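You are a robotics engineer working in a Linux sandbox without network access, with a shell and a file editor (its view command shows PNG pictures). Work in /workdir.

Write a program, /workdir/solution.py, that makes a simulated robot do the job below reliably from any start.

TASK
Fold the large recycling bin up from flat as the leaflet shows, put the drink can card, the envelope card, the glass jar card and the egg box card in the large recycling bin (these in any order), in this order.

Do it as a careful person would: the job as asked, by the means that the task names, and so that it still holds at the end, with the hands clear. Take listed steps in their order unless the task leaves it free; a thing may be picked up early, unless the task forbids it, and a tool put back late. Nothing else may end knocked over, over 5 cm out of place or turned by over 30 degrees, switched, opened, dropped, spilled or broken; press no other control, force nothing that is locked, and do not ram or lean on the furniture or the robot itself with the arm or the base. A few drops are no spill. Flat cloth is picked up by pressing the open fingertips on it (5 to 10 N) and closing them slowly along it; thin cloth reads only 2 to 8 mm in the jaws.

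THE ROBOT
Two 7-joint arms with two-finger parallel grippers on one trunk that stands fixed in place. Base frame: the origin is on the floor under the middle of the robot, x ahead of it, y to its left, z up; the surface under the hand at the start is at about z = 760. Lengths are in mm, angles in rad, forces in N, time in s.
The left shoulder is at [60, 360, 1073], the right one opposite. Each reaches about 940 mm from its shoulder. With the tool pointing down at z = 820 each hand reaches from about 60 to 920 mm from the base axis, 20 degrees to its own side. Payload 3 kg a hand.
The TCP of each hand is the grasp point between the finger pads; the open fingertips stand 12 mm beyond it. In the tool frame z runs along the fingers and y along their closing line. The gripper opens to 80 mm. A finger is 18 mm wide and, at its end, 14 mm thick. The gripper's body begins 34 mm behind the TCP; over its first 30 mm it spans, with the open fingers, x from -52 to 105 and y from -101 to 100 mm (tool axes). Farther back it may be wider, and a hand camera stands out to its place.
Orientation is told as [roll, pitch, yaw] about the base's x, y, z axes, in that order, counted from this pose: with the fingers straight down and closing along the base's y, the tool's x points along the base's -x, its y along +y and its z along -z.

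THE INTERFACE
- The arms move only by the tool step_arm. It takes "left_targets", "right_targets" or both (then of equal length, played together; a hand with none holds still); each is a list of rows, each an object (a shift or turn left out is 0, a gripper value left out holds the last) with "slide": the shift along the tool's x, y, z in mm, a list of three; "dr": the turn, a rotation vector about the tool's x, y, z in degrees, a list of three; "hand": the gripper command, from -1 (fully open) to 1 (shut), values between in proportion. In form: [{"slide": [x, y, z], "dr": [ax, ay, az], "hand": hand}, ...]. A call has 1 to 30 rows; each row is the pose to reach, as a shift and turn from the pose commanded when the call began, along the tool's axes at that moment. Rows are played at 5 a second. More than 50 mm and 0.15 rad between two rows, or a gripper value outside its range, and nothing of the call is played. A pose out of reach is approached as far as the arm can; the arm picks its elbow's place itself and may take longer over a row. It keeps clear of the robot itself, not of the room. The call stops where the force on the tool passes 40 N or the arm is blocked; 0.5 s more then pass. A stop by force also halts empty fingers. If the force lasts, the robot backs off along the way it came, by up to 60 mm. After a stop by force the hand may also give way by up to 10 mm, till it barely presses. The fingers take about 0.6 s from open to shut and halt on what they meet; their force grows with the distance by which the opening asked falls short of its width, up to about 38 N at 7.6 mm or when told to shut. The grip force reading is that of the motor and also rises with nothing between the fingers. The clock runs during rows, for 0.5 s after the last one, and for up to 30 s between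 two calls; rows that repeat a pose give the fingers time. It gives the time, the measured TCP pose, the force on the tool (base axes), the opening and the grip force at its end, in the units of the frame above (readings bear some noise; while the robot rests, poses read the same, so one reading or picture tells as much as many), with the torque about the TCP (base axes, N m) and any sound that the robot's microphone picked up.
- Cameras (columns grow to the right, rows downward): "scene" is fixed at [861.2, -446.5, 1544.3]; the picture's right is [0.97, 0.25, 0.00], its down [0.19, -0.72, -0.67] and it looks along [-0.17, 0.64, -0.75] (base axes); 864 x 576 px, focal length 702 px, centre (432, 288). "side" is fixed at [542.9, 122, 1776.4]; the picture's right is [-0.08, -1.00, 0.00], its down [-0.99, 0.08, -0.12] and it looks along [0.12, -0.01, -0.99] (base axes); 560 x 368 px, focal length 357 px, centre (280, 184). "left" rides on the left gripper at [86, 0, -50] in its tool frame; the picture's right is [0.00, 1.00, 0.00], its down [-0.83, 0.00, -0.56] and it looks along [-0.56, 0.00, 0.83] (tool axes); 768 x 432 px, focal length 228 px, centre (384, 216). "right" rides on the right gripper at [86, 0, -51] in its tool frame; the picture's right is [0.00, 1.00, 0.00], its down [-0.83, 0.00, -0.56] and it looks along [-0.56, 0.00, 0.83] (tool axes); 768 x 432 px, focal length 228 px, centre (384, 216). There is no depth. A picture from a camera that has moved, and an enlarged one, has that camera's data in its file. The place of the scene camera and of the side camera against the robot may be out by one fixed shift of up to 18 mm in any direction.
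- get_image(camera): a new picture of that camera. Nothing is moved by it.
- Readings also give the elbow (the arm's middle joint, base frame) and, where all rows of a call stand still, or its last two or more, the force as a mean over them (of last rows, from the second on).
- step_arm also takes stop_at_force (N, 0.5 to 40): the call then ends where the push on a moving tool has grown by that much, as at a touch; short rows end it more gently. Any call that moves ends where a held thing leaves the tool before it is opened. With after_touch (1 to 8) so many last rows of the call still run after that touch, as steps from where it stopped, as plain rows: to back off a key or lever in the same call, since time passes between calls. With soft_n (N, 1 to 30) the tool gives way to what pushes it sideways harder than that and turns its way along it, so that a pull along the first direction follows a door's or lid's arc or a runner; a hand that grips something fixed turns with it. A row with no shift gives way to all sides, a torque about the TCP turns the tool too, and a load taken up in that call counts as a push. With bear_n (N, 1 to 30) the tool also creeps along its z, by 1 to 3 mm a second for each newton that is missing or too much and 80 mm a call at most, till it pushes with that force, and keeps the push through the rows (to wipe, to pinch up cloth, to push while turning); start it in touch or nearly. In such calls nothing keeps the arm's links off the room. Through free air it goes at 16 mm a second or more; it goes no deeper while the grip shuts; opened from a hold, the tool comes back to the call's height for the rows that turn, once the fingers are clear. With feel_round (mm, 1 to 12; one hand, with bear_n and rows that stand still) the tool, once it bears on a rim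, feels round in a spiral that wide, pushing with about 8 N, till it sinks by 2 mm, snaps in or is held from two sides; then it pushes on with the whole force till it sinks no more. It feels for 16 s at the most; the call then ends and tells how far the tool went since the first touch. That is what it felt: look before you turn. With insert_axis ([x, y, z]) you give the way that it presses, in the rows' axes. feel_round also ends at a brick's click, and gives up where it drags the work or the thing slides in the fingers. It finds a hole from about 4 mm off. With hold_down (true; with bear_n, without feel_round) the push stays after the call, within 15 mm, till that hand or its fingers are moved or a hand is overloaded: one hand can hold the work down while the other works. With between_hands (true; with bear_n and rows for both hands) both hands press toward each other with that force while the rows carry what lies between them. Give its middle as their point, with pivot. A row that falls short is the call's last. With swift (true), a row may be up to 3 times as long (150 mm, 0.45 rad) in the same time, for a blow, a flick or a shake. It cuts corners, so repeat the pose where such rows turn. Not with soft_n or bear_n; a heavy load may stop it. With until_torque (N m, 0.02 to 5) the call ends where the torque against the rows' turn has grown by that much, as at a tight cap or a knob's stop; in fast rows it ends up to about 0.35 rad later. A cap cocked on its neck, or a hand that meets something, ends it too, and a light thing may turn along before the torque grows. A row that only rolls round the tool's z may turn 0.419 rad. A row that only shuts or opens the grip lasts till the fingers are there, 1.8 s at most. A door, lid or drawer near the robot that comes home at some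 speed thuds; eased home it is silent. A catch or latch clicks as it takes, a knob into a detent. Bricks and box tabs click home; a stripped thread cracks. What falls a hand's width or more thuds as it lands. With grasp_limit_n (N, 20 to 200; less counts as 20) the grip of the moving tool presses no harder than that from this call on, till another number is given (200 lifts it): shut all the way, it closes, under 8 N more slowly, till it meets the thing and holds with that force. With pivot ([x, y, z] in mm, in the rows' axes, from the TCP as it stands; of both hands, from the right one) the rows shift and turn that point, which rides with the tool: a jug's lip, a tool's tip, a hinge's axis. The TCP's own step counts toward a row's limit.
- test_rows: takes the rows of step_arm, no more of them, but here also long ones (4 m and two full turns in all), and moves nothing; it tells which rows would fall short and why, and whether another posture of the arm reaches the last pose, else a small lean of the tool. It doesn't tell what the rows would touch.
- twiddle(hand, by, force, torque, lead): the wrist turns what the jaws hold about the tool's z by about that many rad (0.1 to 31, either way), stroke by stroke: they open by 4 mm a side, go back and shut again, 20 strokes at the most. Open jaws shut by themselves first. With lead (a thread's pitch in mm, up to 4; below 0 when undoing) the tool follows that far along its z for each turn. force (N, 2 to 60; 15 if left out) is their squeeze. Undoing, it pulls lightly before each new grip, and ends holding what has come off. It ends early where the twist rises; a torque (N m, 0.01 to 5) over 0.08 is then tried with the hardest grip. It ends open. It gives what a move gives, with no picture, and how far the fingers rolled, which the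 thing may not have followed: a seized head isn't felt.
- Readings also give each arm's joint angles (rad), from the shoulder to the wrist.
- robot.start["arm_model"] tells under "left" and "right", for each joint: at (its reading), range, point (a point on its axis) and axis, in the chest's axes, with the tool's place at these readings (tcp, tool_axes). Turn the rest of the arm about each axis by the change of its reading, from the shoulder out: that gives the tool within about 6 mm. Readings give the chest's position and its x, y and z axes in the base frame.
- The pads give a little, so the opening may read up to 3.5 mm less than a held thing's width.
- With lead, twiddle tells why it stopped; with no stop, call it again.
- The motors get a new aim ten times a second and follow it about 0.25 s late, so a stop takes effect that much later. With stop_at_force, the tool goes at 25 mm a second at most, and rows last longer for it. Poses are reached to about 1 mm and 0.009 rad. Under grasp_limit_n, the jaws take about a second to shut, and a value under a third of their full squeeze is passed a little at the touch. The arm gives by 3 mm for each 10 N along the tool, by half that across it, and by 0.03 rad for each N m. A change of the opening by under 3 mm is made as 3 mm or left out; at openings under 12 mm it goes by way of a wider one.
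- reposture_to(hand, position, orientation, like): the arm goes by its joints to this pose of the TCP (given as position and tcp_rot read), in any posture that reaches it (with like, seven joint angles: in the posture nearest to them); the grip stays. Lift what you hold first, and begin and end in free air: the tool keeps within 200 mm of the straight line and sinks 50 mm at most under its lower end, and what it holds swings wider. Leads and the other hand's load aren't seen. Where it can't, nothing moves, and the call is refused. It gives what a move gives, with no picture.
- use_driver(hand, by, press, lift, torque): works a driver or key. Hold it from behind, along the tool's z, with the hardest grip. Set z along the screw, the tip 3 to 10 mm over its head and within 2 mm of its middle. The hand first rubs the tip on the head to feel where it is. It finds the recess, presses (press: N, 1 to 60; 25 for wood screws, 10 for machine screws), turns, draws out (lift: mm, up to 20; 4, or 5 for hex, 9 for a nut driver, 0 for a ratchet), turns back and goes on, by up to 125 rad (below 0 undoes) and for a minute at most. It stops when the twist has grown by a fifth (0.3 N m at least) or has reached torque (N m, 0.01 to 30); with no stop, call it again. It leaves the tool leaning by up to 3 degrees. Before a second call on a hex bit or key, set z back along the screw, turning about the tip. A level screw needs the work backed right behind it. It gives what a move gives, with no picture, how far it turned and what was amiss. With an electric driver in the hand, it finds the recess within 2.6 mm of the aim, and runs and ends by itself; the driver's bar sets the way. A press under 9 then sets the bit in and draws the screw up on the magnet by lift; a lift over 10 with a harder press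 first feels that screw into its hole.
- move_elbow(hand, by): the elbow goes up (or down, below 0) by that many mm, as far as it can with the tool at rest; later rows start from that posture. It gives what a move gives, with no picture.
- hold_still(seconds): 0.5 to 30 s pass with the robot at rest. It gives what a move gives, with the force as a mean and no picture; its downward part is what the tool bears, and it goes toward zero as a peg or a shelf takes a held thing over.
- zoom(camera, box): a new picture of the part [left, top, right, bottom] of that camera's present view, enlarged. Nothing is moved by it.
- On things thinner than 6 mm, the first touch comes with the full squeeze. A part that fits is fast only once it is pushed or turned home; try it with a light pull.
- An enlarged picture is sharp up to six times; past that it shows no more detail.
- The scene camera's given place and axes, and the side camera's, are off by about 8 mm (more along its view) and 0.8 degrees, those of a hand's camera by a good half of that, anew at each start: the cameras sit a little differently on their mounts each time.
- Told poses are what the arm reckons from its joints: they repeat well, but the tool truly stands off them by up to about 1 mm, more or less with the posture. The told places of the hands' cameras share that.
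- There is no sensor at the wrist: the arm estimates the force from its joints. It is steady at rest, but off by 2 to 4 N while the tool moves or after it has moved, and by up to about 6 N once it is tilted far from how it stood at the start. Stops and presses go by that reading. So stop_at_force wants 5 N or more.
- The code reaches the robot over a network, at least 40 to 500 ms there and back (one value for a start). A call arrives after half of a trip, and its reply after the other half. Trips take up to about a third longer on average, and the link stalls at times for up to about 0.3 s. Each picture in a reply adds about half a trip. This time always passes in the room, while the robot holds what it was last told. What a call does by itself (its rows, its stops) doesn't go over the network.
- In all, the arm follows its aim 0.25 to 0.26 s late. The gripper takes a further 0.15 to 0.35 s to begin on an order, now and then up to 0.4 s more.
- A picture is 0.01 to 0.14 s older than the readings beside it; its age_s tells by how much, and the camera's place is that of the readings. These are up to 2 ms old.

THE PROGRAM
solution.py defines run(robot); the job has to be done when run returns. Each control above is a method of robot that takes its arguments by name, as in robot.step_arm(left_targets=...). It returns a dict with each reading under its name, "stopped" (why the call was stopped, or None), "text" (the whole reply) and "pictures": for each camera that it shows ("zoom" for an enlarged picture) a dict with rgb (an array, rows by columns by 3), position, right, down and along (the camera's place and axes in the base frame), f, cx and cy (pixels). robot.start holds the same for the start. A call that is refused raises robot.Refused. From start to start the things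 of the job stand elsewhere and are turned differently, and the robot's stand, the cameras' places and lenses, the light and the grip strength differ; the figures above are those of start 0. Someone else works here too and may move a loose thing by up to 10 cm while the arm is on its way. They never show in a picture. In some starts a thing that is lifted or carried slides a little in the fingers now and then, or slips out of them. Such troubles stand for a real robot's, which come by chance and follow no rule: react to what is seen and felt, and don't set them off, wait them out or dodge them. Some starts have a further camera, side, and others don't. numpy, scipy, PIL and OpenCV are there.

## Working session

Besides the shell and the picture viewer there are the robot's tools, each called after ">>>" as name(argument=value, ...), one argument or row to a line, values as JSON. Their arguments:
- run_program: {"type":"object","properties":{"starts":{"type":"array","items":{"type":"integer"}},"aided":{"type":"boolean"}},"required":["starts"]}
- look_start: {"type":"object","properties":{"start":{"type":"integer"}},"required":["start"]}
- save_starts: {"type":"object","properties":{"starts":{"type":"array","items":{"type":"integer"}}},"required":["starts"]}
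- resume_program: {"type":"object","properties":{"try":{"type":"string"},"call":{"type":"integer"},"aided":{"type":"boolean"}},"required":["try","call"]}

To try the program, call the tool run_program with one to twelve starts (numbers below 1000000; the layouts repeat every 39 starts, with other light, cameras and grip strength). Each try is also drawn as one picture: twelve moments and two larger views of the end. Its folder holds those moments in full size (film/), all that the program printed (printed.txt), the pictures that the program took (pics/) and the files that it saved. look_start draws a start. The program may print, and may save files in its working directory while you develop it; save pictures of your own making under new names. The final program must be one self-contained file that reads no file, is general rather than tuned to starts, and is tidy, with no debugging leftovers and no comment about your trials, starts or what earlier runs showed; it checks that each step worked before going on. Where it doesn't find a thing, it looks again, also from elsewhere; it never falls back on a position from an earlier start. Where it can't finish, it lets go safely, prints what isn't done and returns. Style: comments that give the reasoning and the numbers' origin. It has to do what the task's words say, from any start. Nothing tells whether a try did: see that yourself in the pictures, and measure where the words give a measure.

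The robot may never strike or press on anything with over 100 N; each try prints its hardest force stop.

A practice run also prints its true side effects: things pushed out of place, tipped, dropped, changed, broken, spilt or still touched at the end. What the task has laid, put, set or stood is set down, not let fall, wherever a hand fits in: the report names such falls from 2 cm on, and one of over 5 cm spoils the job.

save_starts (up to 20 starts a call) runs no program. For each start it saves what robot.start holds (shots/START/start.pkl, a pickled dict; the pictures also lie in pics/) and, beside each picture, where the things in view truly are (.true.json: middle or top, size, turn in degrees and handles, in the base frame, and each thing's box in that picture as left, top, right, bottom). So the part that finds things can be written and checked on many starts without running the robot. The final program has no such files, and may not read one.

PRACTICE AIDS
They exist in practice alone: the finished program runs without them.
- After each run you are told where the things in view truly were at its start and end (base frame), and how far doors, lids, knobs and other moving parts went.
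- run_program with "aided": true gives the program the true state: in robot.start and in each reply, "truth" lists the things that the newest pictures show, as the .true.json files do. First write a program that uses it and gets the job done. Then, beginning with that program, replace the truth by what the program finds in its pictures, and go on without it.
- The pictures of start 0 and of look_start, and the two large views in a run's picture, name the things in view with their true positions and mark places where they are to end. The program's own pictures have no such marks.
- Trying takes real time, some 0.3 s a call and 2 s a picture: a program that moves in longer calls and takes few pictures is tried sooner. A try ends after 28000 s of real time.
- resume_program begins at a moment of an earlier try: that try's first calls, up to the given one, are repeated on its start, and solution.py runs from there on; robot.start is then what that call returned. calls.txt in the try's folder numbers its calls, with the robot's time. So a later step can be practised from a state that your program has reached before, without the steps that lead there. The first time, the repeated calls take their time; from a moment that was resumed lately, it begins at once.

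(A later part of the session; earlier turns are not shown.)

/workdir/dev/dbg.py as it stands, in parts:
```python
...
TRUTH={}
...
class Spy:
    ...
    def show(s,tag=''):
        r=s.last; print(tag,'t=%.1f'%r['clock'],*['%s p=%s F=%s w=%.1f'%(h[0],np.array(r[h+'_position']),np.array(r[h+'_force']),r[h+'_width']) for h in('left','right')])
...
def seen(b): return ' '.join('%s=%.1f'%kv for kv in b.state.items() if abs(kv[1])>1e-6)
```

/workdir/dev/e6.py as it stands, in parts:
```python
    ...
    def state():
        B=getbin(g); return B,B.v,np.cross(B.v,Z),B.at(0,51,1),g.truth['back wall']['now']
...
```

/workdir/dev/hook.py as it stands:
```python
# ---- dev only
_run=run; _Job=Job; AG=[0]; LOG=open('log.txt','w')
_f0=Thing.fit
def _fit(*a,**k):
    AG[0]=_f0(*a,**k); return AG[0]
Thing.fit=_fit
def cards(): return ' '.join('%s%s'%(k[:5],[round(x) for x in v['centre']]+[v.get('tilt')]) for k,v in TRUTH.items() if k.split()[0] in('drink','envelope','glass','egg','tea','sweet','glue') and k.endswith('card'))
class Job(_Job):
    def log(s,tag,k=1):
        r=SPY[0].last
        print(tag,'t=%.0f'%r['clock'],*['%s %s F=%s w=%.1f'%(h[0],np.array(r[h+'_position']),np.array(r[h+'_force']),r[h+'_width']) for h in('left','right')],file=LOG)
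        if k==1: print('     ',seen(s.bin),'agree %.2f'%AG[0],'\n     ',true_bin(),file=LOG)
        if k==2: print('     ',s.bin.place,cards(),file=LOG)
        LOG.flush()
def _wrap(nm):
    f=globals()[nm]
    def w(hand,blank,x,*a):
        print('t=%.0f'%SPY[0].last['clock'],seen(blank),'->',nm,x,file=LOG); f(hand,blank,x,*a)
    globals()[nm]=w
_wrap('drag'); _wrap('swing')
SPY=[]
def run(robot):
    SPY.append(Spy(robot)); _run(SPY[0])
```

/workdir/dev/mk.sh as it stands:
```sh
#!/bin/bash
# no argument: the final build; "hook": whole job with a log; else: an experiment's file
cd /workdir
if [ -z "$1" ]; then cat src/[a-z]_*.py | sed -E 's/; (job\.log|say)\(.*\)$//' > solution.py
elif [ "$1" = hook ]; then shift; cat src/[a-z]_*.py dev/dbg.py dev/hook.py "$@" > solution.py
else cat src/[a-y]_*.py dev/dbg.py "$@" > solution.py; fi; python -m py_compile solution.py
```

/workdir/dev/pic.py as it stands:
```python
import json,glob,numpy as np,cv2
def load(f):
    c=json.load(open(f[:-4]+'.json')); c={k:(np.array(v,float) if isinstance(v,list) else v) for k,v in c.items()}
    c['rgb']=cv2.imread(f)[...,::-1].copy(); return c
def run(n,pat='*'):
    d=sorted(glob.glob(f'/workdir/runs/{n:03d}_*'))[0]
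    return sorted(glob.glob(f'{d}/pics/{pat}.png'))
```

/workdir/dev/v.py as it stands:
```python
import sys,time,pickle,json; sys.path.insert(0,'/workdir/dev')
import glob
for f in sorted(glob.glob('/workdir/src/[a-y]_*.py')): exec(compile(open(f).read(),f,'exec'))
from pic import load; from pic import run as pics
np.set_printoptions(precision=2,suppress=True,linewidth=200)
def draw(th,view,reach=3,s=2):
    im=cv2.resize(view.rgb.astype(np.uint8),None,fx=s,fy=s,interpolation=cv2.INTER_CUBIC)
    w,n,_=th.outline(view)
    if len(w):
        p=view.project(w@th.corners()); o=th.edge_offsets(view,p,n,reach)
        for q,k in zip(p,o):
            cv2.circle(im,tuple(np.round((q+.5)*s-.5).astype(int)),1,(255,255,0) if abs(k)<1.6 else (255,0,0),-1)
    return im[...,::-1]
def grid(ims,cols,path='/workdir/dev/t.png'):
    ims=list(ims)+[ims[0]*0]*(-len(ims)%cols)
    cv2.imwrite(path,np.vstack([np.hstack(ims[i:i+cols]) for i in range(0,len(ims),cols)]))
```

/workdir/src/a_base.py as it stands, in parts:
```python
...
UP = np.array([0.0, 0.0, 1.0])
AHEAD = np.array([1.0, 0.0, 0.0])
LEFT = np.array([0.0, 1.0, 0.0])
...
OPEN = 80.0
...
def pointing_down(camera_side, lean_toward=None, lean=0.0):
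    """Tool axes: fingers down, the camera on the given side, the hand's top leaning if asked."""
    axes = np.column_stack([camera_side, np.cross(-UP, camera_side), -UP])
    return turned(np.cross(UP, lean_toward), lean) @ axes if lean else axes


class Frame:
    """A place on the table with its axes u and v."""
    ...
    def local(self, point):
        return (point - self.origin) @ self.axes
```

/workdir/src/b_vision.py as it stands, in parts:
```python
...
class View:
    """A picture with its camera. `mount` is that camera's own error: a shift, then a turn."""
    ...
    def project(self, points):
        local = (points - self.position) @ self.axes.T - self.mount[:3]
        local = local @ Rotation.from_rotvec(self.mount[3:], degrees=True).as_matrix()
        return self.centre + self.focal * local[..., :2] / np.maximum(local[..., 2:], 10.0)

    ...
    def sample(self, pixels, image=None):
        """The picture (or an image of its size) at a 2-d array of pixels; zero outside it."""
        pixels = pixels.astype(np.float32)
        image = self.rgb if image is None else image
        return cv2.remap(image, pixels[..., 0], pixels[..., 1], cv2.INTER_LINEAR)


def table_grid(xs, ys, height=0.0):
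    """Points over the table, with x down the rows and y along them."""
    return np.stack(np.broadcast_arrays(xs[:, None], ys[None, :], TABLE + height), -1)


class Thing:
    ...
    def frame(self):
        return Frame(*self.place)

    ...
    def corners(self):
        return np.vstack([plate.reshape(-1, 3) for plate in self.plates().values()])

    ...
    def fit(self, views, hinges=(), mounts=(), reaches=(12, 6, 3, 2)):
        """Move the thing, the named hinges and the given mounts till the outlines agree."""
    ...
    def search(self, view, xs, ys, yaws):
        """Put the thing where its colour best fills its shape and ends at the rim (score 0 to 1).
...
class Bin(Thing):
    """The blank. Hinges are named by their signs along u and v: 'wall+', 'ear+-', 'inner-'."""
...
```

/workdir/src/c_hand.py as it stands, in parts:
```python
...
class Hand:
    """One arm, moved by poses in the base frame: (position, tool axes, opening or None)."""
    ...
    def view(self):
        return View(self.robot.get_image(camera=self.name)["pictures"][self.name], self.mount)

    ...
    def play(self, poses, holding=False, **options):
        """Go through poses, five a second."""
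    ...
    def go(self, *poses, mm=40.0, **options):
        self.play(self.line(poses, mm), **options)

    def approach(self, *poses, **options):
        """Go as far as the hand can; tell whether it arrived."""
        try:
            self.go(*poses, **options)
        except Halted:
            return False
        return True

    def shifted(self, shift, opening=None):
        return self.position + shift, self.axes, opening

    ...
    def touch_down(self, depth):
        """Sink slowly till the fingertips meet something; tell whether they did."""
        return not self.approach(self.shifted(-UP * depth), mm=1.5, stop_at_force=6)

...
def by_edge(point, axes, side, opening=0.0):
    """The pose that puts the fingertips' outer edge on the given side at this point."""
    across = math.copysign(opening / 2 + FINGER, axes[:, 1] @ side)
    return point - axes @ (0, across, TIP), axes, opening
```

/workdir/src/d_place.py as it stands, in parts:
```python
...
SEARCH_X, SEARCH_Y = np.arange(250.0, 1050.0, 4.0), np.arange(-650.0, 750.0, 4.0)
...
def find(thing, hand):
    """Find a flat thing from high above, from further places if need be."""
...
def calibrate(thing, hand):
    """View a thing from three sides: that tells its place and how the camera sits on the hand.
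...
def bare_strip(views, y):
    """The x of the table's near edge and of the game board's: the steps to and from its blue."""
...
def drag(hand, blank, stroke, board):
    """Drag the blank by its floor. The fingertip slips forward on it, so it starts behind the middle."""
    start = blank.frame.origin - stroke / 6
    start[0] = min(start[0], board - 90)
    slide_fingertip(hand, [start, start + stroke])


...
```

View /workdir/runs/049_start29/film.png

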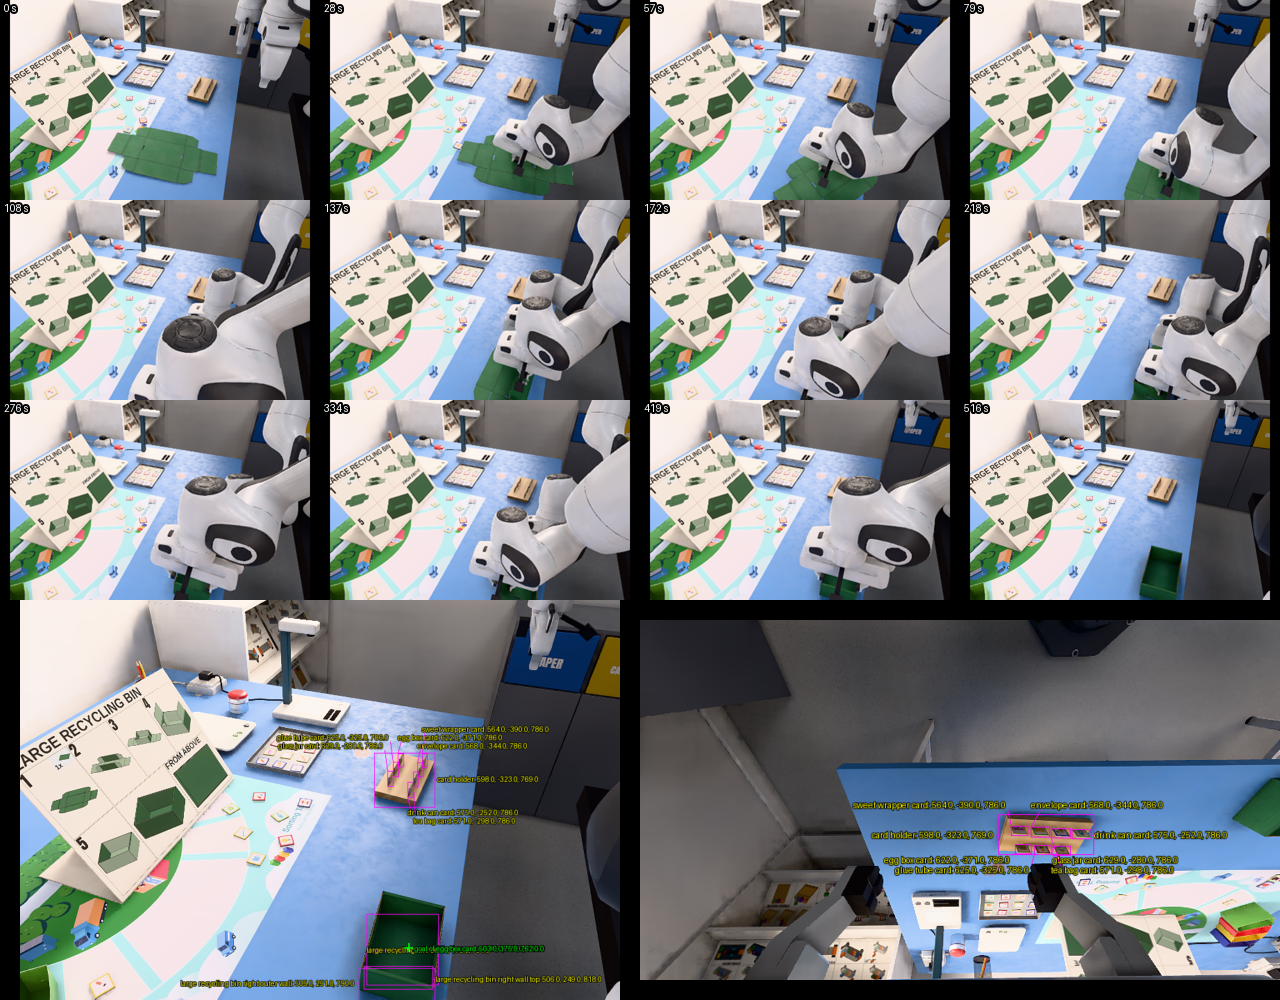

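```bash
cd /workdir; awk '$2>176 && $2<206' runs/049_start11/calls.txt | tr '\n' ';'; echo; python - <<'E'
import cv2,glob,numpy as np,json
fs=sorted(glob.glob('runs/049_start29/pics/*left.png')); print(fs[:12])
exec(open('dev/v.py').read())
ims=[]
for f in [fs[i] for i in (1,3,5,6,7,8)]:
    v=View(load(f),np.zeros(6))
    ims.append(v.sample(v.project(table_grid(np.arange(900,380,-1.0),np.arange(380,-120,-1.0)))).astype(np.uint8)[...,::-1])
grid(ims,3)
for t in json.load(open(glob.glob('shots/29/pics/*scene*true.json')[0])):
    if 'card' in t['name']: print(t['name'],t.get('centre'),t.get('size'))
E
```

```text
87 176.9 s step_arm;88 177.0 s get_image;89 181.0 s step_arm;90 183.7 s step_arm;91 188.1 s step_arm;92 190.0 s step_arm;93 191.6 s step_arm;94 193.6 s step_arm;95 194.5 s step_arm;96 196.7 s step_arm;97 198.0 s step_arm;98 200.1 s step_arm;99 201.4 s step_arm;100 204.6 s step_arm;101 204.7 s get_image;
['runs/049_start29/pics/000_left.png', 'runs/049_start29/pics/005_left.png', 'runs/049_start29/pics/007_left.png', 'runs/049_start29/pics/010_left.png', 'runs/049_start29/pics/012_left.png', 'runs/049_start29/pics/020_left.png', 'runs/049_start29/pics/028_left.png', 'runs/049_start29/pics/036_left.png', 'runs/049_start29/pics/044_left.png', 'runs/049_start29/pics/052_left.png', 'runs/049_start29/pics/055_left.png', 'runs/049_start29/pics/057_left.png']Traceback (most recent call last):
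  File "<stdin>", line 10, in <module>
TypeError: string indices must be integers, not 'str'
```

View /workdir/dev/t.png

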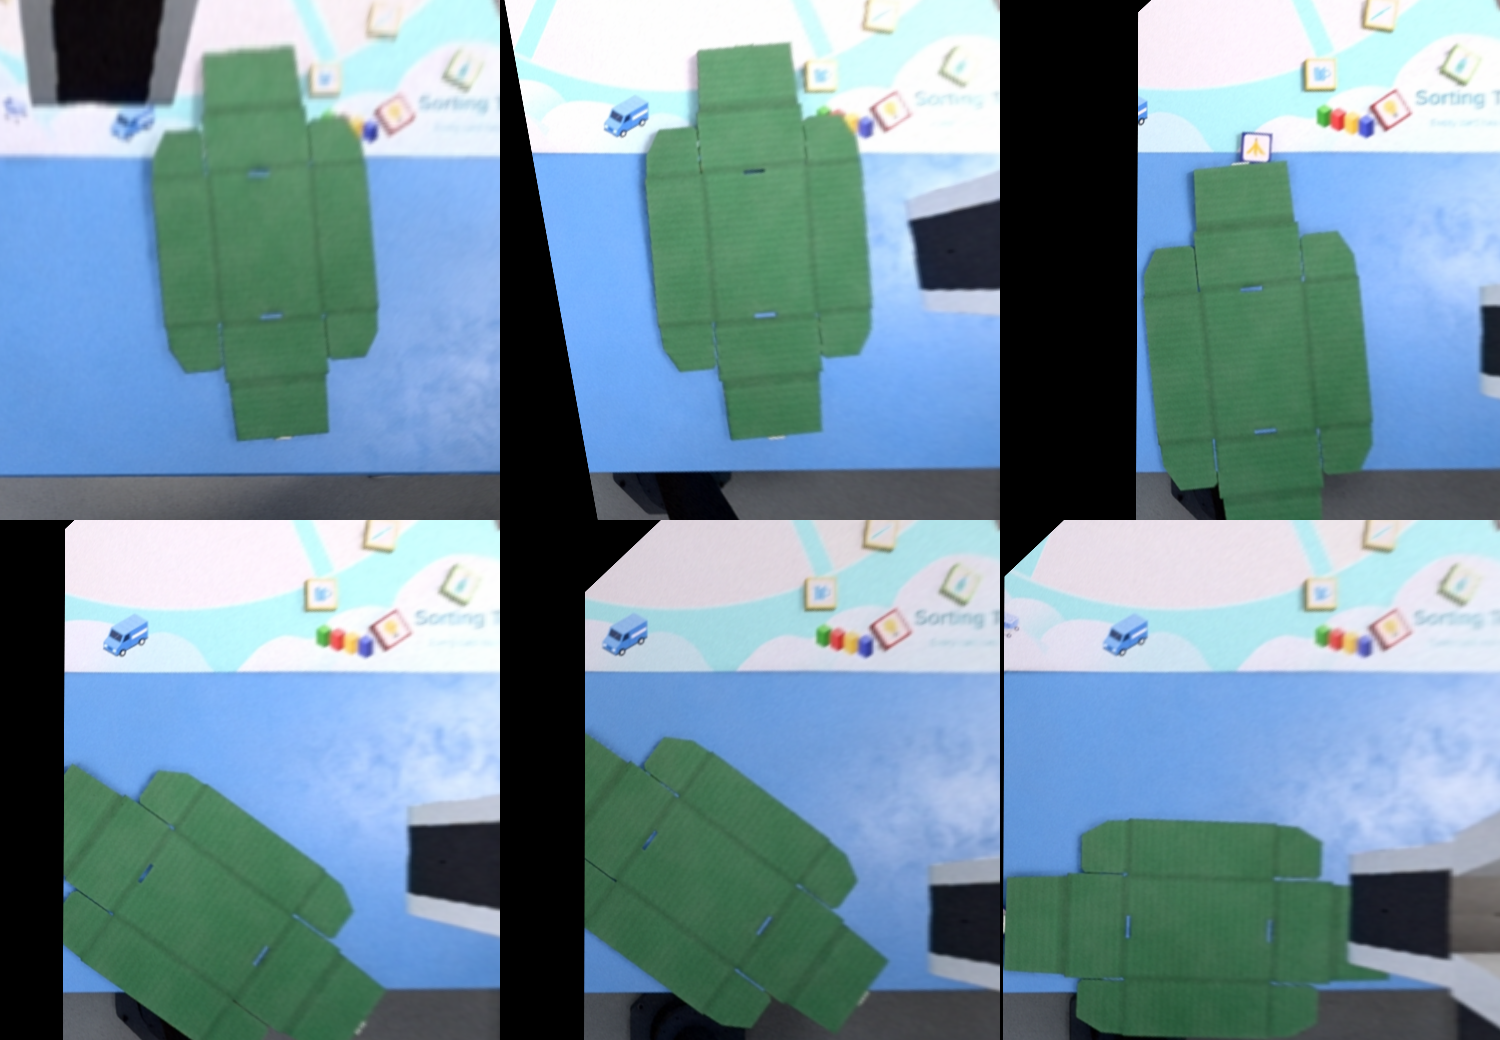

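```bash
cd /workdir; python - <<'E'
import glob,json,numpy as np,collections
exec(open('dev/v.py').read())
d=json.load(open(glob.glob('shots/29/pics/*scene*true.json')[0])); print(type(d), list(d)[:5] if isinstance(d,dict) else '')
names=collections.Counter()
for s in range(39):
    T={}
    for f in glob.glob(f'shots/{s}/pics/*true.json'):
        d=json.load(open(f)); L=d if isinstance(d,list) else next(v for v in d.values() if isinstance(v,list) and v and isinstance(v[0],dict))
        for t in L:
            if 'top' not in t: T[t['name']]=t
    names.update(T.keys())
    b=T.get('large recycling bin'); c=T.get('banana peel card')
    if c:
        F=Frame(*b['centre'][:2],b['yaw']); print(s,b['centre'],b['yaw'],c['centre'],c['yaw'],c.get('size'),'local',F.local(np.array(c['centre']))[:2].round())
    else: print(s,b['centre'],b['yaw'],'-')
print(names)
E
```

```text
<class 'dict'> ['time_s', 'things']
0 [644.0, 284.0, 761.0] 23.0 -
1 [640.0, 166.0, 761.0] -124.0 -
2 [665.0, 274.0, 761.0] -113.0 -
3 [624.0, 191.0, 761.0] 154.0 -
4 [620.0, 141.0, 761.0] 146.0 -
5 [752.0, 119.0, 761.0] -80.0 -
6 [770.0, 176.0, 761.0] 103.0 -
7 [633.0, 70.0, 762.0] -144.0 -
8 [668.0, 218.0, 761.0] 108.0 -
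9 [606.0, 244.0, 761.0] 94.0 -
10 [729.0, 167.0, 761.0] 99.0 -
11 [520.0, 258.0, 761.0] 78.0 [745.0, 325.0, 762.0] -59.0 [30.0, 30.0, 3.0] local [ 112. -206.]
12 [719.0, 66.0, 761.0] 86.0 -
13 [636.0, 174.0, 761.0] 148.0 -
14 [710.0, 204.0, 761.0] 114.0 -
15 [738.0, 172.0, 762.0] 120.0 -
16 [722.0, 261.0, 761.0] -29.0 -
17 [634.0, 206.0, 761.0] 89.0 -
18 [730.0, 256.0, 761.0] -86.0 -
19 [723.0, 225.0, 761.0] -86.0 -
20 [670.0, 137.0, 761.0] -148.0 -
21 [589.0, 225.0, 762.0] -4.0 -
22 [747.0, 343.0, 762.0] -46.0 -
23 [584.0, 58.0, 761.0] -68.0 -
24 [519.0, 224.0, 761.0] 78.0 [745.0, 225.0, 762.0] -59.0 [30.0, 30.0, 3.0] local [  48. -221.]
25 [599.0, 113.0, 763.0] -43.0 [745.0, 125.0, 762.0] -59.0 [30.0, 30.0, 3.0] local [ 99. 108.]
26 [651.0, 183.0, 761.0] 110.0 -
27 [559.0, 176.0, 761.0] 36.0 -
28 [625.0, 224.0, 761.0] 68.0 -
29 [659.0, 117.0, 762.0] -175.0 -
30 [681.0, 96.0, 763.0] -161.0 -
31 [702.0, 229.0, 762.0] -180.0 -
32 [702.0, 213.0, 761.0] -97.0 -
33 [743.0, 199.0, 761.0] 55.0 -
34 [632.0, 364.0, 761.0] -73.0 -
35 [736.0, 238.0, 761.0] 104.0 -
36 [594.0, 258.0, 761.0] -92.0 -
37 [573.0, 141.0, 763.0] 163.0 -
38 [584.0, 306.0, 762.0] -175.0 -
Counter({'large recycling bin': 39, 'drink can card': 39, 'envelope card': 39, 'glass jar card': 39, 'egg box card': 39, 'tea bag card': 35, 'glue tube card': 35, 'large recycling bin right outer wall': 31, 'card holder': 31, 'sweet wrapper card': 29, 'large recycling bin front wall': 28, 'large recycling bin right wall top': 26, 'large recycling bin right front ear': 25, 'large recycling bin right back ear': 24, 'large recycling bin back wall': 23, 'large recycling bin right inner wall': 22, 'large recycling bin left front ear': 21, 'large recycling bin left outer wall': 18, 'large recycling bin left back ear': 13, 'large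 recycling bin left wall top': 13, 'large recycling bin left inner wall': 13, 'banana peel card': 3})
```

```bash
cd /workdir; python - <<'E'
import cv2,glob,numpy as np,json
fs=sorted(glob.glob('runs/049_start29/pics/*left.png'))
exec(open('dev/v.py').read())
ims=[]
for i,(x,y) in zip((5,6,7,8,9,10),((735,130),(620,330),(650,320),(500,370),(520,380),(520,380))):
    v=View(load(fs[i]),np.zeros(6))
    ims.append(v.sample(v.project(table_grid(np.arange(x+100,x-100,-0.5),np.arange(y+100,y-100,-0.5)))).astype(np.uint8)[...,::-1])
grid(ims,3)
E
```

```text
(no output)
```

View /workdir/dev/t.png

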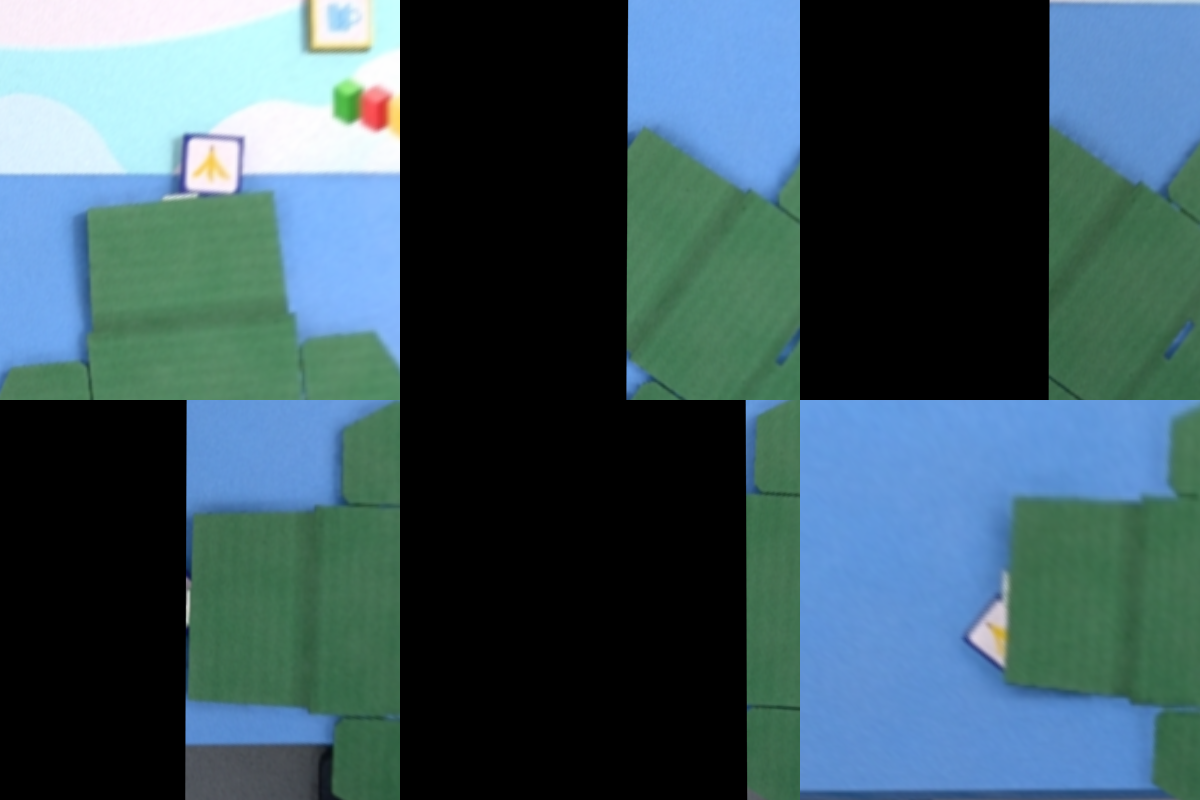

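```bash
cd /workdir; cat > dev/e30.py <<'E'
HOLD=('drink','envelope','glass','egg','tea','sweet','glue')
def board_cards(): return {k:(v['centre'],v['yaw']) for k,v in TRUTH.items() if not k.startswith(HOLD) and 'wall' not in k and 'ear' not in k and 'bin' not in k}
def run(robot):
    robot=Spy(robot); rd=dict(robot.start); L=Hand(robot,'left',rd); b=Bin()
    find(b,L); views=calibrate(b,L); edge,board=bare_strip(views[1:],b.state['y'])
    print('edge',edge,board,seen(b),board_cards())
    ims=[]
    def look():
        L.approach((np.array([board-10,b.state['y'],930.]),pointing_down(LEFT),OPEN)); v=L.view()
        b.search(v, SEARCH_X, SEARCH_Y, range(0, 180, 4)); b.fit([v]); print('  ',b.place,'far %.0f'%(b.corners()[:,0].max()-board),board_cards())
        ims.append(v.sample(v.project(table_grid(np.arange(board+140,board-120,-1.0),np.arange(y0+120,y0-180,-1.0)))).astype(np.uint8)[...,::-1])
    y0=b.state['y']; look()
    for i in range(4):
        far=b.corners()[:,0].max()-board
        if far>-20: drag(L,b,-AHEAD*44,board)
        look()
    cv2.imwrite('strip.png',np.hstack(ims))
E
dev/mk.sh dev/e30.py
```

```text
(no output)
```

>>> run_program(
  starts=[29,25,30,37],
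  aided=true,
)

```text
start 29: the program ran to its end; ended at 66 s after 34 calls; force stops 0; side effects: none; picture: runs/050_start29/film.png
truly, at the start (base frame, mm): large recycling bin middle [659.0, 117.0, 762.0], turned -175.0 degrees; drink can card middle [575.0, -252.0, 786.0], turned -95.0 degrees; large recycling bin top [659.0, 113.0, 763.0], turned -175.0 degrees; envelope card middle [568.0, -344.0, 786.0], turned -95.0 degrees; glass jar card middle [629.0, -280.0, 786.0], turned -95.0 degrees; egg box card middle [622.0, -371.0, 786.0], turned -95.0 degrees; tea bag card middle [571.0, -298.0, 786.0], turned -95.0 degrees; sweet wrapper card middle [564.0, -390.0, 786.0], turned -95.0 degrees; glue tube card middle [625.0, -325.0, 786.0], turned -95.0 degrees; card holder middle [598.0, -323.0, 769.0], turned -95.0 degrees; large recycling bin right inner wall middle [494.0, 102.0, 761.0], turned to 0.1 degrees (shut 90.0, open 0.0); large recycling bin right wall top middle [524.0, 105.0, 761.0], turned to 0.2 degrees (shut 90.0, open 0.0); large recycling bin right outer wall middle [555.0, 108.0, 761.0], turned to 0.6 degrees (shut 90.0, open 0.0); large recycling bin right back ear middle [570.0, 31.0, 761.0], turned to 0.2 degrees (shut 90.0, open 0.0); large recycling bin right front ear middle [557.0, 186.0, 761.0], turned to 0.2 degrees (shut 90.0, open 0.0); large recycling bin back wall middle [666.0, 37.0, 762.0], turned to -0.0 degrees (shut 90.0, open 0.0)
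truly, at the end (base frame, mm): large recycling bin middle [502.0, 115.0, 761.0], turned -175.0 degrees; drink can card middle [575.0, -252.0, 786.0], turned -95.0 degrees; large recycling bin top [502.0, 111.0, 762.0], turned -175.0 degrees; envelope card middle [568.0, -344.0, 786.0], turned -95.0 degrees; glass jar card middle [629.0, -280.0, 786.0], turned -95.0 degrees; egg box card middle [622.0, -371.0, 786.0], turned -95.0 degrees; banana peel card middle [747.0, 118.0, 762.0], turned -88.0 degrees; large recycling bin left inner wall middle [666.0, 131.0, 762.0], turned to 0.4 degrees (shut 90.0, open 0.0); cracked cup card middle [825.0, 55.0, 762.0], turned -89.0 degrees; large recycling bin left wall top middle [636.0, 128.0, 761.0], turned to 0.6 degrees (shut 90.0, open 0.0); large recycling bin left outer wall middle [606.0, 125.0, 761.0], turned to 0.0 degrees (shut 90.0, open 0.0); light bulb card middle [790.0, -15.0, 762.0], turned -57.0 degrees; large recycling bin left back ear middle [604.0, 47.0, 761.0], turned to 0.8 degrees (shut 90.0, open 0.0); large recycling bin left front ear middle [590.0, 202.0, 761.0], turned to 0.7 degrees (shut 90.0, open 0.0); toothbrush card middle [885.0, -5.0, 762.0], turned -99.0 degrees; tea bag card middle [571.0, -298.0, 786.0], turned -95.0 degrees
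truly, parts that move: large recycling bin right inner wall turns from 90 (shut) to 0 (open) degrees: 0.1 at the start, 0.1 to 0.1 on the way, 0.1 at the end; large recycling bin right wall top turns from 90 (shut) to 0 (open) degrees: 0.2 at the start, 0.2 to 0.2 on the way, 0.2 at the end; large recycling bin right outer wall turns from 90 (shut) to 0 (open) degrees: 0.6 at the start, -0.2 to 0.6 on the way, -0.2 at the end; large recycling bin right back ear turns from 90 (shut) to 0 (open) degrees: 0.2 at the start, 0.2 to 0.5 on the way, 0.5 at the end; large recycling bin right front ear turns from 90 (shut) to 0 (open) degrees: 0.2 at the start, 0.2 to 0.6 on the way, 0.6 at the end; large recycling bin back wall turns from 90 (shut) to 0 (open) degrees: -0 at the start, -0 to 0.2 on the way, 0.2 at the end; large recycling bin front wall turns from 90 (shut) to 0 (open) degrees: -0 at the start, -0 to 0.2 on the way, 0.2 at the end; large recycling bin left front ear turns from 90 (shut) to 0 (open) degrees: -0 at the start, -0 to 0.8 on the way, 0.7 at the end
edge 431.0 750.0 x=660.7 y=116.9 yaw=5.0 {}
   [661.  116.5   5. ] far 107 {'cracked cup card': ([825.0, 55.0, 762.0], -89.0), 'light bulb card': ([790.0, -15.0, 762.0], -57.0)}
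   [620.7 116.6   5.6] far 67 {'cracked cup card': ([825.0, 55.0, 762.0], -89.0), 'light bulb card': ([790.0, -15.0, 762.0], -57.0), 'toothbrush card': ([885.0, -5.0, 762.0], -99.0)}
   [582.2 115.7   5.5] far 28 {'banana peel card': ([767.0, 120.0, 762.0], -80.0), 'cracked cup card': ([825.0, 55.0, 762.0], -89.0), 'light bulb card': ([790.0, -15.0, 762.0], -57.0)}
   [541.6 114.3   5.5] far -12 {'banana peel card': ([747.0, 118.0, 762.0], -89.0), 'cracked cup card': ([825.0, 55.0, 762.0], -89.0), 'light bulb card': ([790.0, -15.0, 762.0], -57.0), 'toothbrush card': ([885.0, -5.0, 762.0], -99.0)}
   [503.9 114.3   5.6] far -50 {'banana peel card': ([747.0, 118.0, 762.0], -88.0), 'cracked cup card': ([825.0, 55.0, 762.0], -89.0), 'light bulb card': ([790.0, -15.0, 762.0], -57.0), 'toothbrush card': ([885.0, -5.0, 762.0], -99.0)}

start 25: the program ran to its end; ended at 53 s after 30 calls; force stops 0; side effects: card light bulb was pushed out of place; picture: runs/050_start25/film.png
truly, at the start (base frame, mm): large recycling bin middle [599.0, 113.0, 763.0], turned -43.0 degrees; drink can card middle [507.0, -195.0, 786.0], turned 8.0 degrees; large recycling bin top [602.0, 116.0, 764.0], turned -43.0 degrees; envelope card middle [598.0, -181.0, 786.0], turned 8.0 degrees; glass jar card middle [521.0, -136.0, 786.0], turned 8.0 degrees; egg box card middle [612.0, -123.0, 786.0], turned 8.0 degrees; tea bag card middle [552.0, -188.0, 786.0], turned 8.0 degrees; card holder middle [571.0, -157.0, 769.0], turned 8.0 degrees; glue tube card middle [567.0, -129.0, 786.0], turned 8.0 degrees; sweet wrapper card middle [643.0, -175.0, 786.0], turned 8.0 degrees; large recycling bin back wall middle [653.0, 171.0, 763.0], turned to 0.0 degrees (shut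 90.0, open 0.0); large recycling bin left back ear middle [582.0, 235.0, 762.0], turned to -0.0 degrees (shut 90.0, open 0.0); large recycling bin right back ear middle [722.0, 105.0, 764.0], turned to 0.0 degrees (shut 90.0, open 0.0); banana peel card middle [745.0, 125.0, 762.0], turned -59.0 degrees; large recycling bin left outer wall middle [522.0, 184.0, 762.0], turned to 0.2 degrees (shut 90.0, open 0.0); large recycling bin right outer wall middle [676.0, 42.0, 764.0], turned to 0.1 degrees (shut 90.0, open 0.0)
truly, at the end (base frame, mm): large recycling bin middle [476.0, 111.0, 761.0], turned -43.0 degrees; drink can card middle [507.0, -195.0, 786.0], turned 8.0 degrees; large recycling bin top [479.0, 114.0, 762.0], turned -43.0 degrees; envelope card middle [598.0, -181.0, 786.0], turned 8.0 degrees; glass jar card middle [521.0, -136.0, 786.0], turned 8.0 degrees; egg box card middle [612.0, -123.0, 786.0], turned 8.0 degrees; banana peel card middle [741.0, 125.0, 762.0], turned -61.0 degrees; large recycling bin right back ear middle [599.0, 102.0, 762.0], turned to 1.0 degrees (shut 90.0, open 0.0); cracked cup card middle [775.0, 55.0, 762.0], turned -89.0 degrees; light bulb card middle [688.0, -17.0, 762.0], turned -47.0 degrees; large recycling bin right inner wall middle [597.0, -3.0, 762.0], turned to 0.5 degrees (shut 90.0, open 0.0); large recycling bin right wall top middle [575.0, 18.0, 761.0], turned to 0.6 degrees (shut 90.0, open 0.0); large recycling bin right outer wall middle [552.0, 39.0, 761.0], turned to -0.0 degrees (shut 90.0, open 0.0); large recycling bin back wall middle [531.0, 169.0, 761.0], turned to 0.6 degrees (shut 90.0, open 0.0); tea bag card middle [552.0, -188.0, 786.0], turned 8.0 degrees; toothbrush card middle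 [835.0, -5.0, 762.0], turned -99.0 degrees
truly, parts that move: large recycling bin back wall turns from 90 (shut) to 0 (open) degrees: 0 at the start, 0 to 2.9 on the way, 0.6 at the end; large recycling bin left back ear turns from 90 (shut) to 0 (open) degrees: -0 at the start, -0 to -0 on the way, -0 at the end; large recycling bin right back ear turns from 90 (shut) to 0 (open) degrees: 0 at the start, 0 to 2 on the way, 1 at the end; large recycling bin left outer wall turns from 90 (shut) to 0 (open) degrees: 0.2 at the start, 0 to 0.4 on the way, -0 at the end; large recycling bin right outer wall turns from 90 (shut) to 0 (open) degrees: 0.1 at the start, 0 to 1.8 on the way, -0 at the end; large recycling bin left inner wall turns from 90 (shut) to 0 (open) degrees: 0 at the start, 0 to 0 on the way, 0 at the end; large recycling bin left wall top turns from 90 (shut) to 0 (open) degrees: 0.1 at the start, 0.1 to 0.1 on the way, 0.1 at the end; large recycling bin left front ear turns from 90 (shut) to 0 (open) degrees: 0.3 at the start, 0.3 to 0.5 on the way, 0.5 at the end
edge 382.0 700.0 x=599.7 y=112.0 yaw=137.3 {}
   [600.  111.4 137.1] far 72 {'banana peel card': ([745.0, 125.0, 762.0], -59.0), 'cracked cup card': ([775.0, 55.0, 762.0], -89.0), 'light bulb card': ([740.0, -15.0, 762.0], -57.0)}
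   [557.8 110.5 137.3] far 30 {'banana peel card': ([741.0, 125.0, 762.0], -61.0), 'cracked cup card': ([775.0, 55.0, 762.0], -89.0), 'light bulb card': ([702.0, -16.0, 762.0], -55.0)}
   [517.8 110.4 137.1] far -10 {'banana peel card': ([741.0, 125.0, 762.0], -61.0), 'cracked cup card': ([775.0, 55.0, 762.0], -89.0), 'light bulb card': ([688.0, -17.0, 762.0], -47.0), 'toothbrush card': ([835.0, -5.0, 762.0], -99.0)}
   [477.  110.2 136.9] far -51 {'banana peel card': ([741.0, 125.0, 762.0], -61.0), 'cracked cup card': ([775.0, 55.0, 762.0], -89.0), 'light bulb card': ([688.0, -17.0, 762.0], -47.0), 'toothbrush card': ([835.0, -5.0, 762.0], -99.0)}
   [477.  110.5 137. ] far -51 {'banana peel card': ([741.0, 125.0, 762.0], -61.0), 'cracked cup card': ([775.0, 55.0, 762.0], -89.0), 'light bulb card': ([688.0, -17.0, 762.0], -47.0), 'toothbrush card': ([835.0, -5.0, 762.0], -99.0)}

start 30: the program ran to its end; ended at 41 s after 26 calls; force stops 0; side effects: none; picture: runs/050_start30/film.png
truly, at the start (base frame, mm): large recycling bin middle [681.0, 96.0, 763.0], turned -161.0 degrees; drink can card middle [716.0, -179.0, 786.0], turned 127.0 degrees; large recycling bin top [682.0, 92.0, 764.0], turned -161.0 degrees; envelope card middle [660.0, -106.0, 786.0], turned 127.0 degrees; glass jar card middle [657.0, -195.0, 786.0], turned 127.0 degrees; egg box card middle [602.0, -122.0, 786.0], turned 127.0 degrees; glue tube card middle [630.0, -158.0, 786.0], turned 127.0 degrees; large recycling bin front wall middle [655.0, 171.0, 762.0], turned to -0.0 degrees (shut 90.0, open 0.0); large recycling bin right front ear middle [565.0, 139.0, 761.0], turned to 0.1 degrees (shut 90.0, open 0.0); tea bag card middle [688.0, -143.0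, 786.0], turned 127.0 degrees; card holder middle [652.0, -141.0, 769.0], turned 127.0 degrees; large recycling bin left front ear middle [746.0, 201.0, 763.0], turned to -0.0 degrees (shut 90.0, open 0.0); large recycling bin right outer wall middle [582.0, 62.0, 762.0], turned to 0.1 degrees (shut 90.0, open 0.0); large recycling bin left outer wall middle [780.0, 130.0, 764.0], turned to 0.0 degrees (shut 90.0, open 0.0); sweet wrapper card middle [633.0, -69.0, 786.0], turned 127.0 degrees; large recycling bin right wall top middle [553.0, 52.0, 761.0], turned to 0.0 degrees (shut 90.0, open 0.0)
truly, at the end (base frame, mm): large recycling bin middle [595.0, 95.0, 761.0], turned -161.0 degrees; drink can card middle [716.0, -179.0, 786.0], turned 127.0 degrees; large recycling bin top [597.0, 91.0, 762.0], turned -161.0 degrees; envelope card middle [660.0, -106.0, 786.0], turned 127.0 degrees; glass jar card middle [657.0, -195.0, 786.0], turned 127.0 degrees; egg box card middle [602.0, -122.0, 786.0], turned 127.0 degrees; banana peel card middle [794.0, 89.0, 761.0], turned -61.0 degrees; large recycling bin left inner wall middle [752.0, 147.0, 761.0], turned to 0.2 degrees (shut 90.0, open 0.0); large recycling bin left wall top middle [724.0, 138.0, 761.0], turned to 0.3 degrees (shut 90.0, open 0.0); light bulb card middle [890.0, 35.0, 762.0], turned -57.0 degrees; cracked cup card middle [925.0, 105.0, 762.0], turned -89.0 degrees; large recycling bin left back ear middle [711.0, 51.0, 761.0], turned to 0.9 degrees (shut 90.0, open 0.0); large recycling bin left outer wall middle [694.0, 128.0, 761.0], turned to 0.0 degrees (shut 90.0, open 0.0); large recycling bin left front ear middle [661.0, 199.0, 761.0], turned to 0.1 degrees (shut 90.0, open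 0.0); toothbrush card middle [985.0, 45.0, 762.0], turned -99.0 degrees; bottle card middle [935.0, -35.0, 762.0], turned -119.0 degrees
truly, parts that move: large recycling bin front wall turns from 90 (shut) to 0 (open) degrees: -0 at the start, -0 to 0.1 on the way, 0.1 at the end; large recycling bin right front ear turns from 90 (shut) to 0 (open) degrees: 0.1 at the start, 0.1 to 0.6 on the way, 0.6 at the end; large recycling bin left front ear turns from 90 (shut) to 0 (open) degrees: -0 at the start, -0 to 0.1 on the way, 0.1 at the end; large recycling bin right outer wall turns from 90 (shut) to 0 (open) degrees: 0.1 at the start, 0 to 0.4 on the way, -0 at the end; large recycling bin left outer wall turns from 90 (shut) to 0 (open) degrees: 0 at the start, 0 to 3.9 on the way, 0 at the end; large recycling bin right wall top turns from 90 (shut) to 0 (open) degrees: 0 at the start, 0 to 0 on the way, -0 at the end; large recycling bin right inner wall turns from 90 (shut) to 0 (open) degrees: -0 at the start, -0 to -0 on the way, -0 at the end; large recycling bin right back ear turns from 90 (shut) to 0 (open) degrees: -0 at the start, -0 to 0.5 on the way, 0.5 at the end
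edge 530.0 848.0 x=680.8 y=96.4 yaw=19.0 {'banana peel card': ([822.0, 89.0, 761.0], -62.0)}
   [680.8  95.9  19. ] far 30 {'banana peel card': ([822.0, 89.0, 761.0], -62.0), 'light bulb card': ([890.0, 35.0, 762.0], -57.0), 'cracked cup card': ([925.0, 105.0, 762.0], -89.0)}
   [638.4  96.4  18.6] far -12 {'banana peel card': ([805.0, 89.0, 761.0], -62.0), 'light bulb card': ([890.0, 35.0, 762.0], -57.0), 'cracked cup card': ([925.0, 105.0, 762.0], -89.0), 'toothbrush card': ([985.0, 45.0, 762.0], -99.0)}
   [595.2  94.8  18.5] far -56 {'banana peel card': ([794.0, 89.0, 761.0], -61.0), 'light bulb card': ([890.0, 35.0, 762.0], -57.0), 'cracked cup card': ([925.0, 105.0, 762.0], -89.0), 'toothbrush card': ([985.0, 45.0, 762.0], -99.0), 'bottle card': ([935.0, -35.0, 762.0], -119.0)}
   [595.1  94.8  18.5] far -56 {'banana peel card': ([794.0, 89.0, 761.0], -61.0), 'light bulb card': ([890.0, 35.0, 762.0], -57.0), 'cracked cup card': ([925.0, 105.0, 762.0], -89.0), 'toothbrush card': ([985.0, 45.0, 762.0], -99.0), 'bottle card': ([935.0, -35.0, 762.0], -119.0)}
   [595.1  94.8  18.5] far -56 {'banana peel card': ([794.0, 89.0, 761.0], -61.0), 'light bulb card': ([890.0, 35.0, 762.0], -57.0), 'cracked cup card': ([925.0, 105.0, 762.0], -89.0), 'toothbrush card': ([985.0, 45.0, 762.0], -99.0), 'bottle card': ([935.0, -35.0, 762.0], -119.0)}

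start 37: the program ran to its end; ended at 45 s after 30 calls; force stops 0; side effects: card banana peel was pushed out of place; picture: runs/050_start37/film.png
truly, at the start (base frame, mm): large recycling bin middle [573.0, 141.0, 763.0], turned 163.0 degrees; drink can card middle [434.0, -154.0, 786.0], turned -5.0 degrees; large recycling bin top [572.0, 137.0, 764.0], turned 163.0 degrees; envelope card middle [525.0, -162.0, 786.0], turned -5.0 degrees; glass jar card middle [461.0, -101.0, 786.0], turned -5.0 degrees; egg box card middle [553.0, -108.0, 786.0], turned -5.0 degrees; large recycling bin right front ear middle [505.0, 244.0, 761.0], turned to 0.2 degrees (shut 90.0, open 0.0); large recycling bin front wall middle [597.0, 217.0, 762.0], turned to 0.0 degrees (shut 90.0, open 0.0); large recycling bin right outer wall middle [473.0, 172.0, 762.0], turned to 0.2 degrees (shut 90.0, open 0.0); sweet wrapper card middle [571.0, -166.0, 786.0], turned -5.0 degrees; large recycling bin right wall top middle [444.0, 182.0, 761.0], turned to 0.1 degrees (shut 90.0, open 0.0); large recycling bin right inner wall middle [415.0, 191.0, 761.0], turned to 0.1 degrees (shut 90.0, open 0.0); tea bag card middle [480.0, -158.0, 786.0], turned -5.0 degrees; glue tube card middle [507.0, -104.0, 786.0], turned -5.0 degrees; large recycling bin right back ear middle [458.0, 95.0, 762.0], turned to -0.0 degrees (shut 90.0, open 0.0); large recycling bin left front ear middle [687.0, 187.0, 763.0], turned to -0.0 degrees (shut 90.0, open 0.0)
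truly, at the end (base frame, mm): large recycling bin middle [453.0, 140.0, 761.0], turned 161.0 degrees; drink can card middle [434.0, -154.0, 786.0], turned -5.0 degrees; large recycling bin top [452.0, 136.0, 762.0], turned 161.0 degrees; envelope card middle [525.0, -162.0, 786.0], turned -5.0 degrees; glass jar card middle [461.0, -101.0, 786.0], turned -5.0 degrees; egg box card middle [553.0, -108.0, 786.0], turned -5.0 degrees; large recycling bin left inner wall middle [609.0, 87.0, 765.0], turned to -0.0 degrees (shut 90.0, open 0.0); large recycling bin left wall top middle [581.0, 97.0, 763.0], turned to 0.0 degrees (shut 90.0, open 0.0); cracked cup card middle [775.0, 55.0, 762.0], turned -89.0 degrees; large recycling bin left front ear middle [568.0, 183.0, 761.0], turned to 0.6 degrees (shut 90.0, open 0.0); banana peel card middle [598.0, 46.0, 761.0], turned -80.0 degrees; large recycling bin left outer wall middle [552.0, 106.0, 762.0], turned to 2.3 degrees (shut 90.0, open 0.0); light bulb card middle [740.0, -15.0, 762.0], turned -57.0 degrees; large recycling bin left back ear middle [518.0, 36.0, 761.0], turned to 0.9 degrees (shut 90.0, open 0.0); toothbrush card middle [835.0, -5.0, 762.0], turned -99.0 degrees; sweet wrapper card middle [571.0, -166.0, 786.0], turned -5.0 degrees
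truly, parts that move: large recycling bin right front ear turns from 90 (shut) to 0 (open) degrees: 0.2 at the start, 0.2 to 0.6 on the way, 0.6 at the end; large recycling bin front wall turns from 90 (shut) to 0 (open) degrees: 0 at the start, 0 to 0.2 on the way, 0.2 at the end; large recycling bin right outer wall turns from 90 (shut) to 0 (open) degrees: 0.2 at the start, -0 to 0.6 on the way, 0 at the end; large recycling bin right wall top turns from 90 (shut) to 0 (open) degrees: 0.1 at the start, 0.1 to 0.1 on the way, 0.1 at the end; large recycling bin right inner wall turns from 90 (shut) to 0 (open) degrees: 0.1 at the start, 0.1 to 0.1 on the way, 0.1 at the end; large recycling bin right back ear turns from 90 (shut) to 0 (open) degrees: -0 at the start, -0 to 0.4 on the way, 0.4 at the end; large recycling bin left front ear turns from 90 (shut) to 0 (open) degrees: -0 at the start, -0 to 0.6 on the way, 0.6 at the end; large recycling bin back wall turns from 90 (shut) to 0 (open) degrees: -0 at the start, -0 to 0.2 on the way, 0.2 at the end
edge 380.0 700.0 x=573.2 y=141.4 yaw=162.6 {'banana peel card': ([677.0, 49.0, 761.0], -80.0)}
   [573.3 141.3 162.5] far 71 {'banana peel card': ([677.0, 49.0, 761.0], -80.0), 'cracked cup card': ([775.0, 55.0, 762.0], -89.0), 'light bulb card': ([740.0, -15.0, 762.0], -57.0)}
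   [530.9 140.6 162.2] far 28 {'banana peel card': ([663.0, 50.0, 761.0], -77.0), 'cracked cup card': ([775.0, 55.0, 762.0], -89.0), 'light bulb card': ([740.0, -15.0, 762.0], -57.0)}
   [492.4 140.1 161.5] far -10 {'banana peel card': ([629.0, 47.0, 761.0], -79.0), 'cracked cup card': ([775.0, 55.0, 762.0], -89.0), 'light bulb card': ([740.0, -15.0, 762.0], -57.0), 'toothbrush card': ([835.0, -5.0, 762.0], -99.0)}
   [452.7 140.1 161.2] far -50 {'cracked cup card': ([775.0, 55.0, 762.0], -89.0), 'banana peel card': ([598.0, 46.0, 761.0], -80.0), 'light bulb card': ([740.0, -15.0, 762.0], -57.0), 'toothbrush card': ([835.0, -5.0, 762.0], -99.0)}
   [452.8 140.2 161.2] far -50 {'cracked cup card': ([775.0, 55.0, 762.0], -89.0), 'banana peel card': ([598.0, 46.0, 761.0], -80.0), 'light bulb card': ([740.0, -15.0, 762.0], -57.0), 'toothbrush card': ([835.0, -5.0, 762.0], -99.0)}
```

```bash
cd /workdir; cat > dev/e31.py <<'E'
HOLD=('drink','envelope','glass','egg','tea','sweet','glue','tooth','bottle','card holder')
def board_cards(): return {k[:6]:(v['centre'][:2],v['yaw']) for k,v in TRUTH.items() if not k.startswith(HOLD) and 'wall' not in k and 'ear' not in k and 'bin' not in k}
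def run(robot):
    robot=Spy(robot); rd=dict(robot.start); L=Hand(robot,'left',rd); b=Bin()
    find(b,L); views=calibrate(b,L); edge,board=bare_strip(views[1:],b.state['y'])
    def look():
        L.approach((np.array([board-10,b.state['y'],930.]),pointing_down(LEFT),OPEN)); v=L.view()
        b.search(v, SEARCH_X, SEARCH_Y, range(0, 180, 4)); b.fit([v]); print('  ',b.place,'far %.0f'%(b.corners()[:,0].max()-board),board_cards())
    look()
    axes = pointing_down(LEFT, -AHEAD, 15)
    p=by_edge(b.frame.origin+20*AHEAD,axes,-AHEAD)[0]
    L.go((p+UP*70,axes,0),(p+UP*9,axes,0)); L.touch_down(14); p=L.position
    L.play([(p,axes,0)]*3+[(p-AHEAD*d,axes,0) for d in (45,90,135,180,180)],bear_n=5, insert_axis=(-UP @ axes).tolist()); robot.show()
    L.go(L.shifted(UP*60,0)); look()
E
dev/mk.sh dev/e31.py
```

```text
(no output)
```

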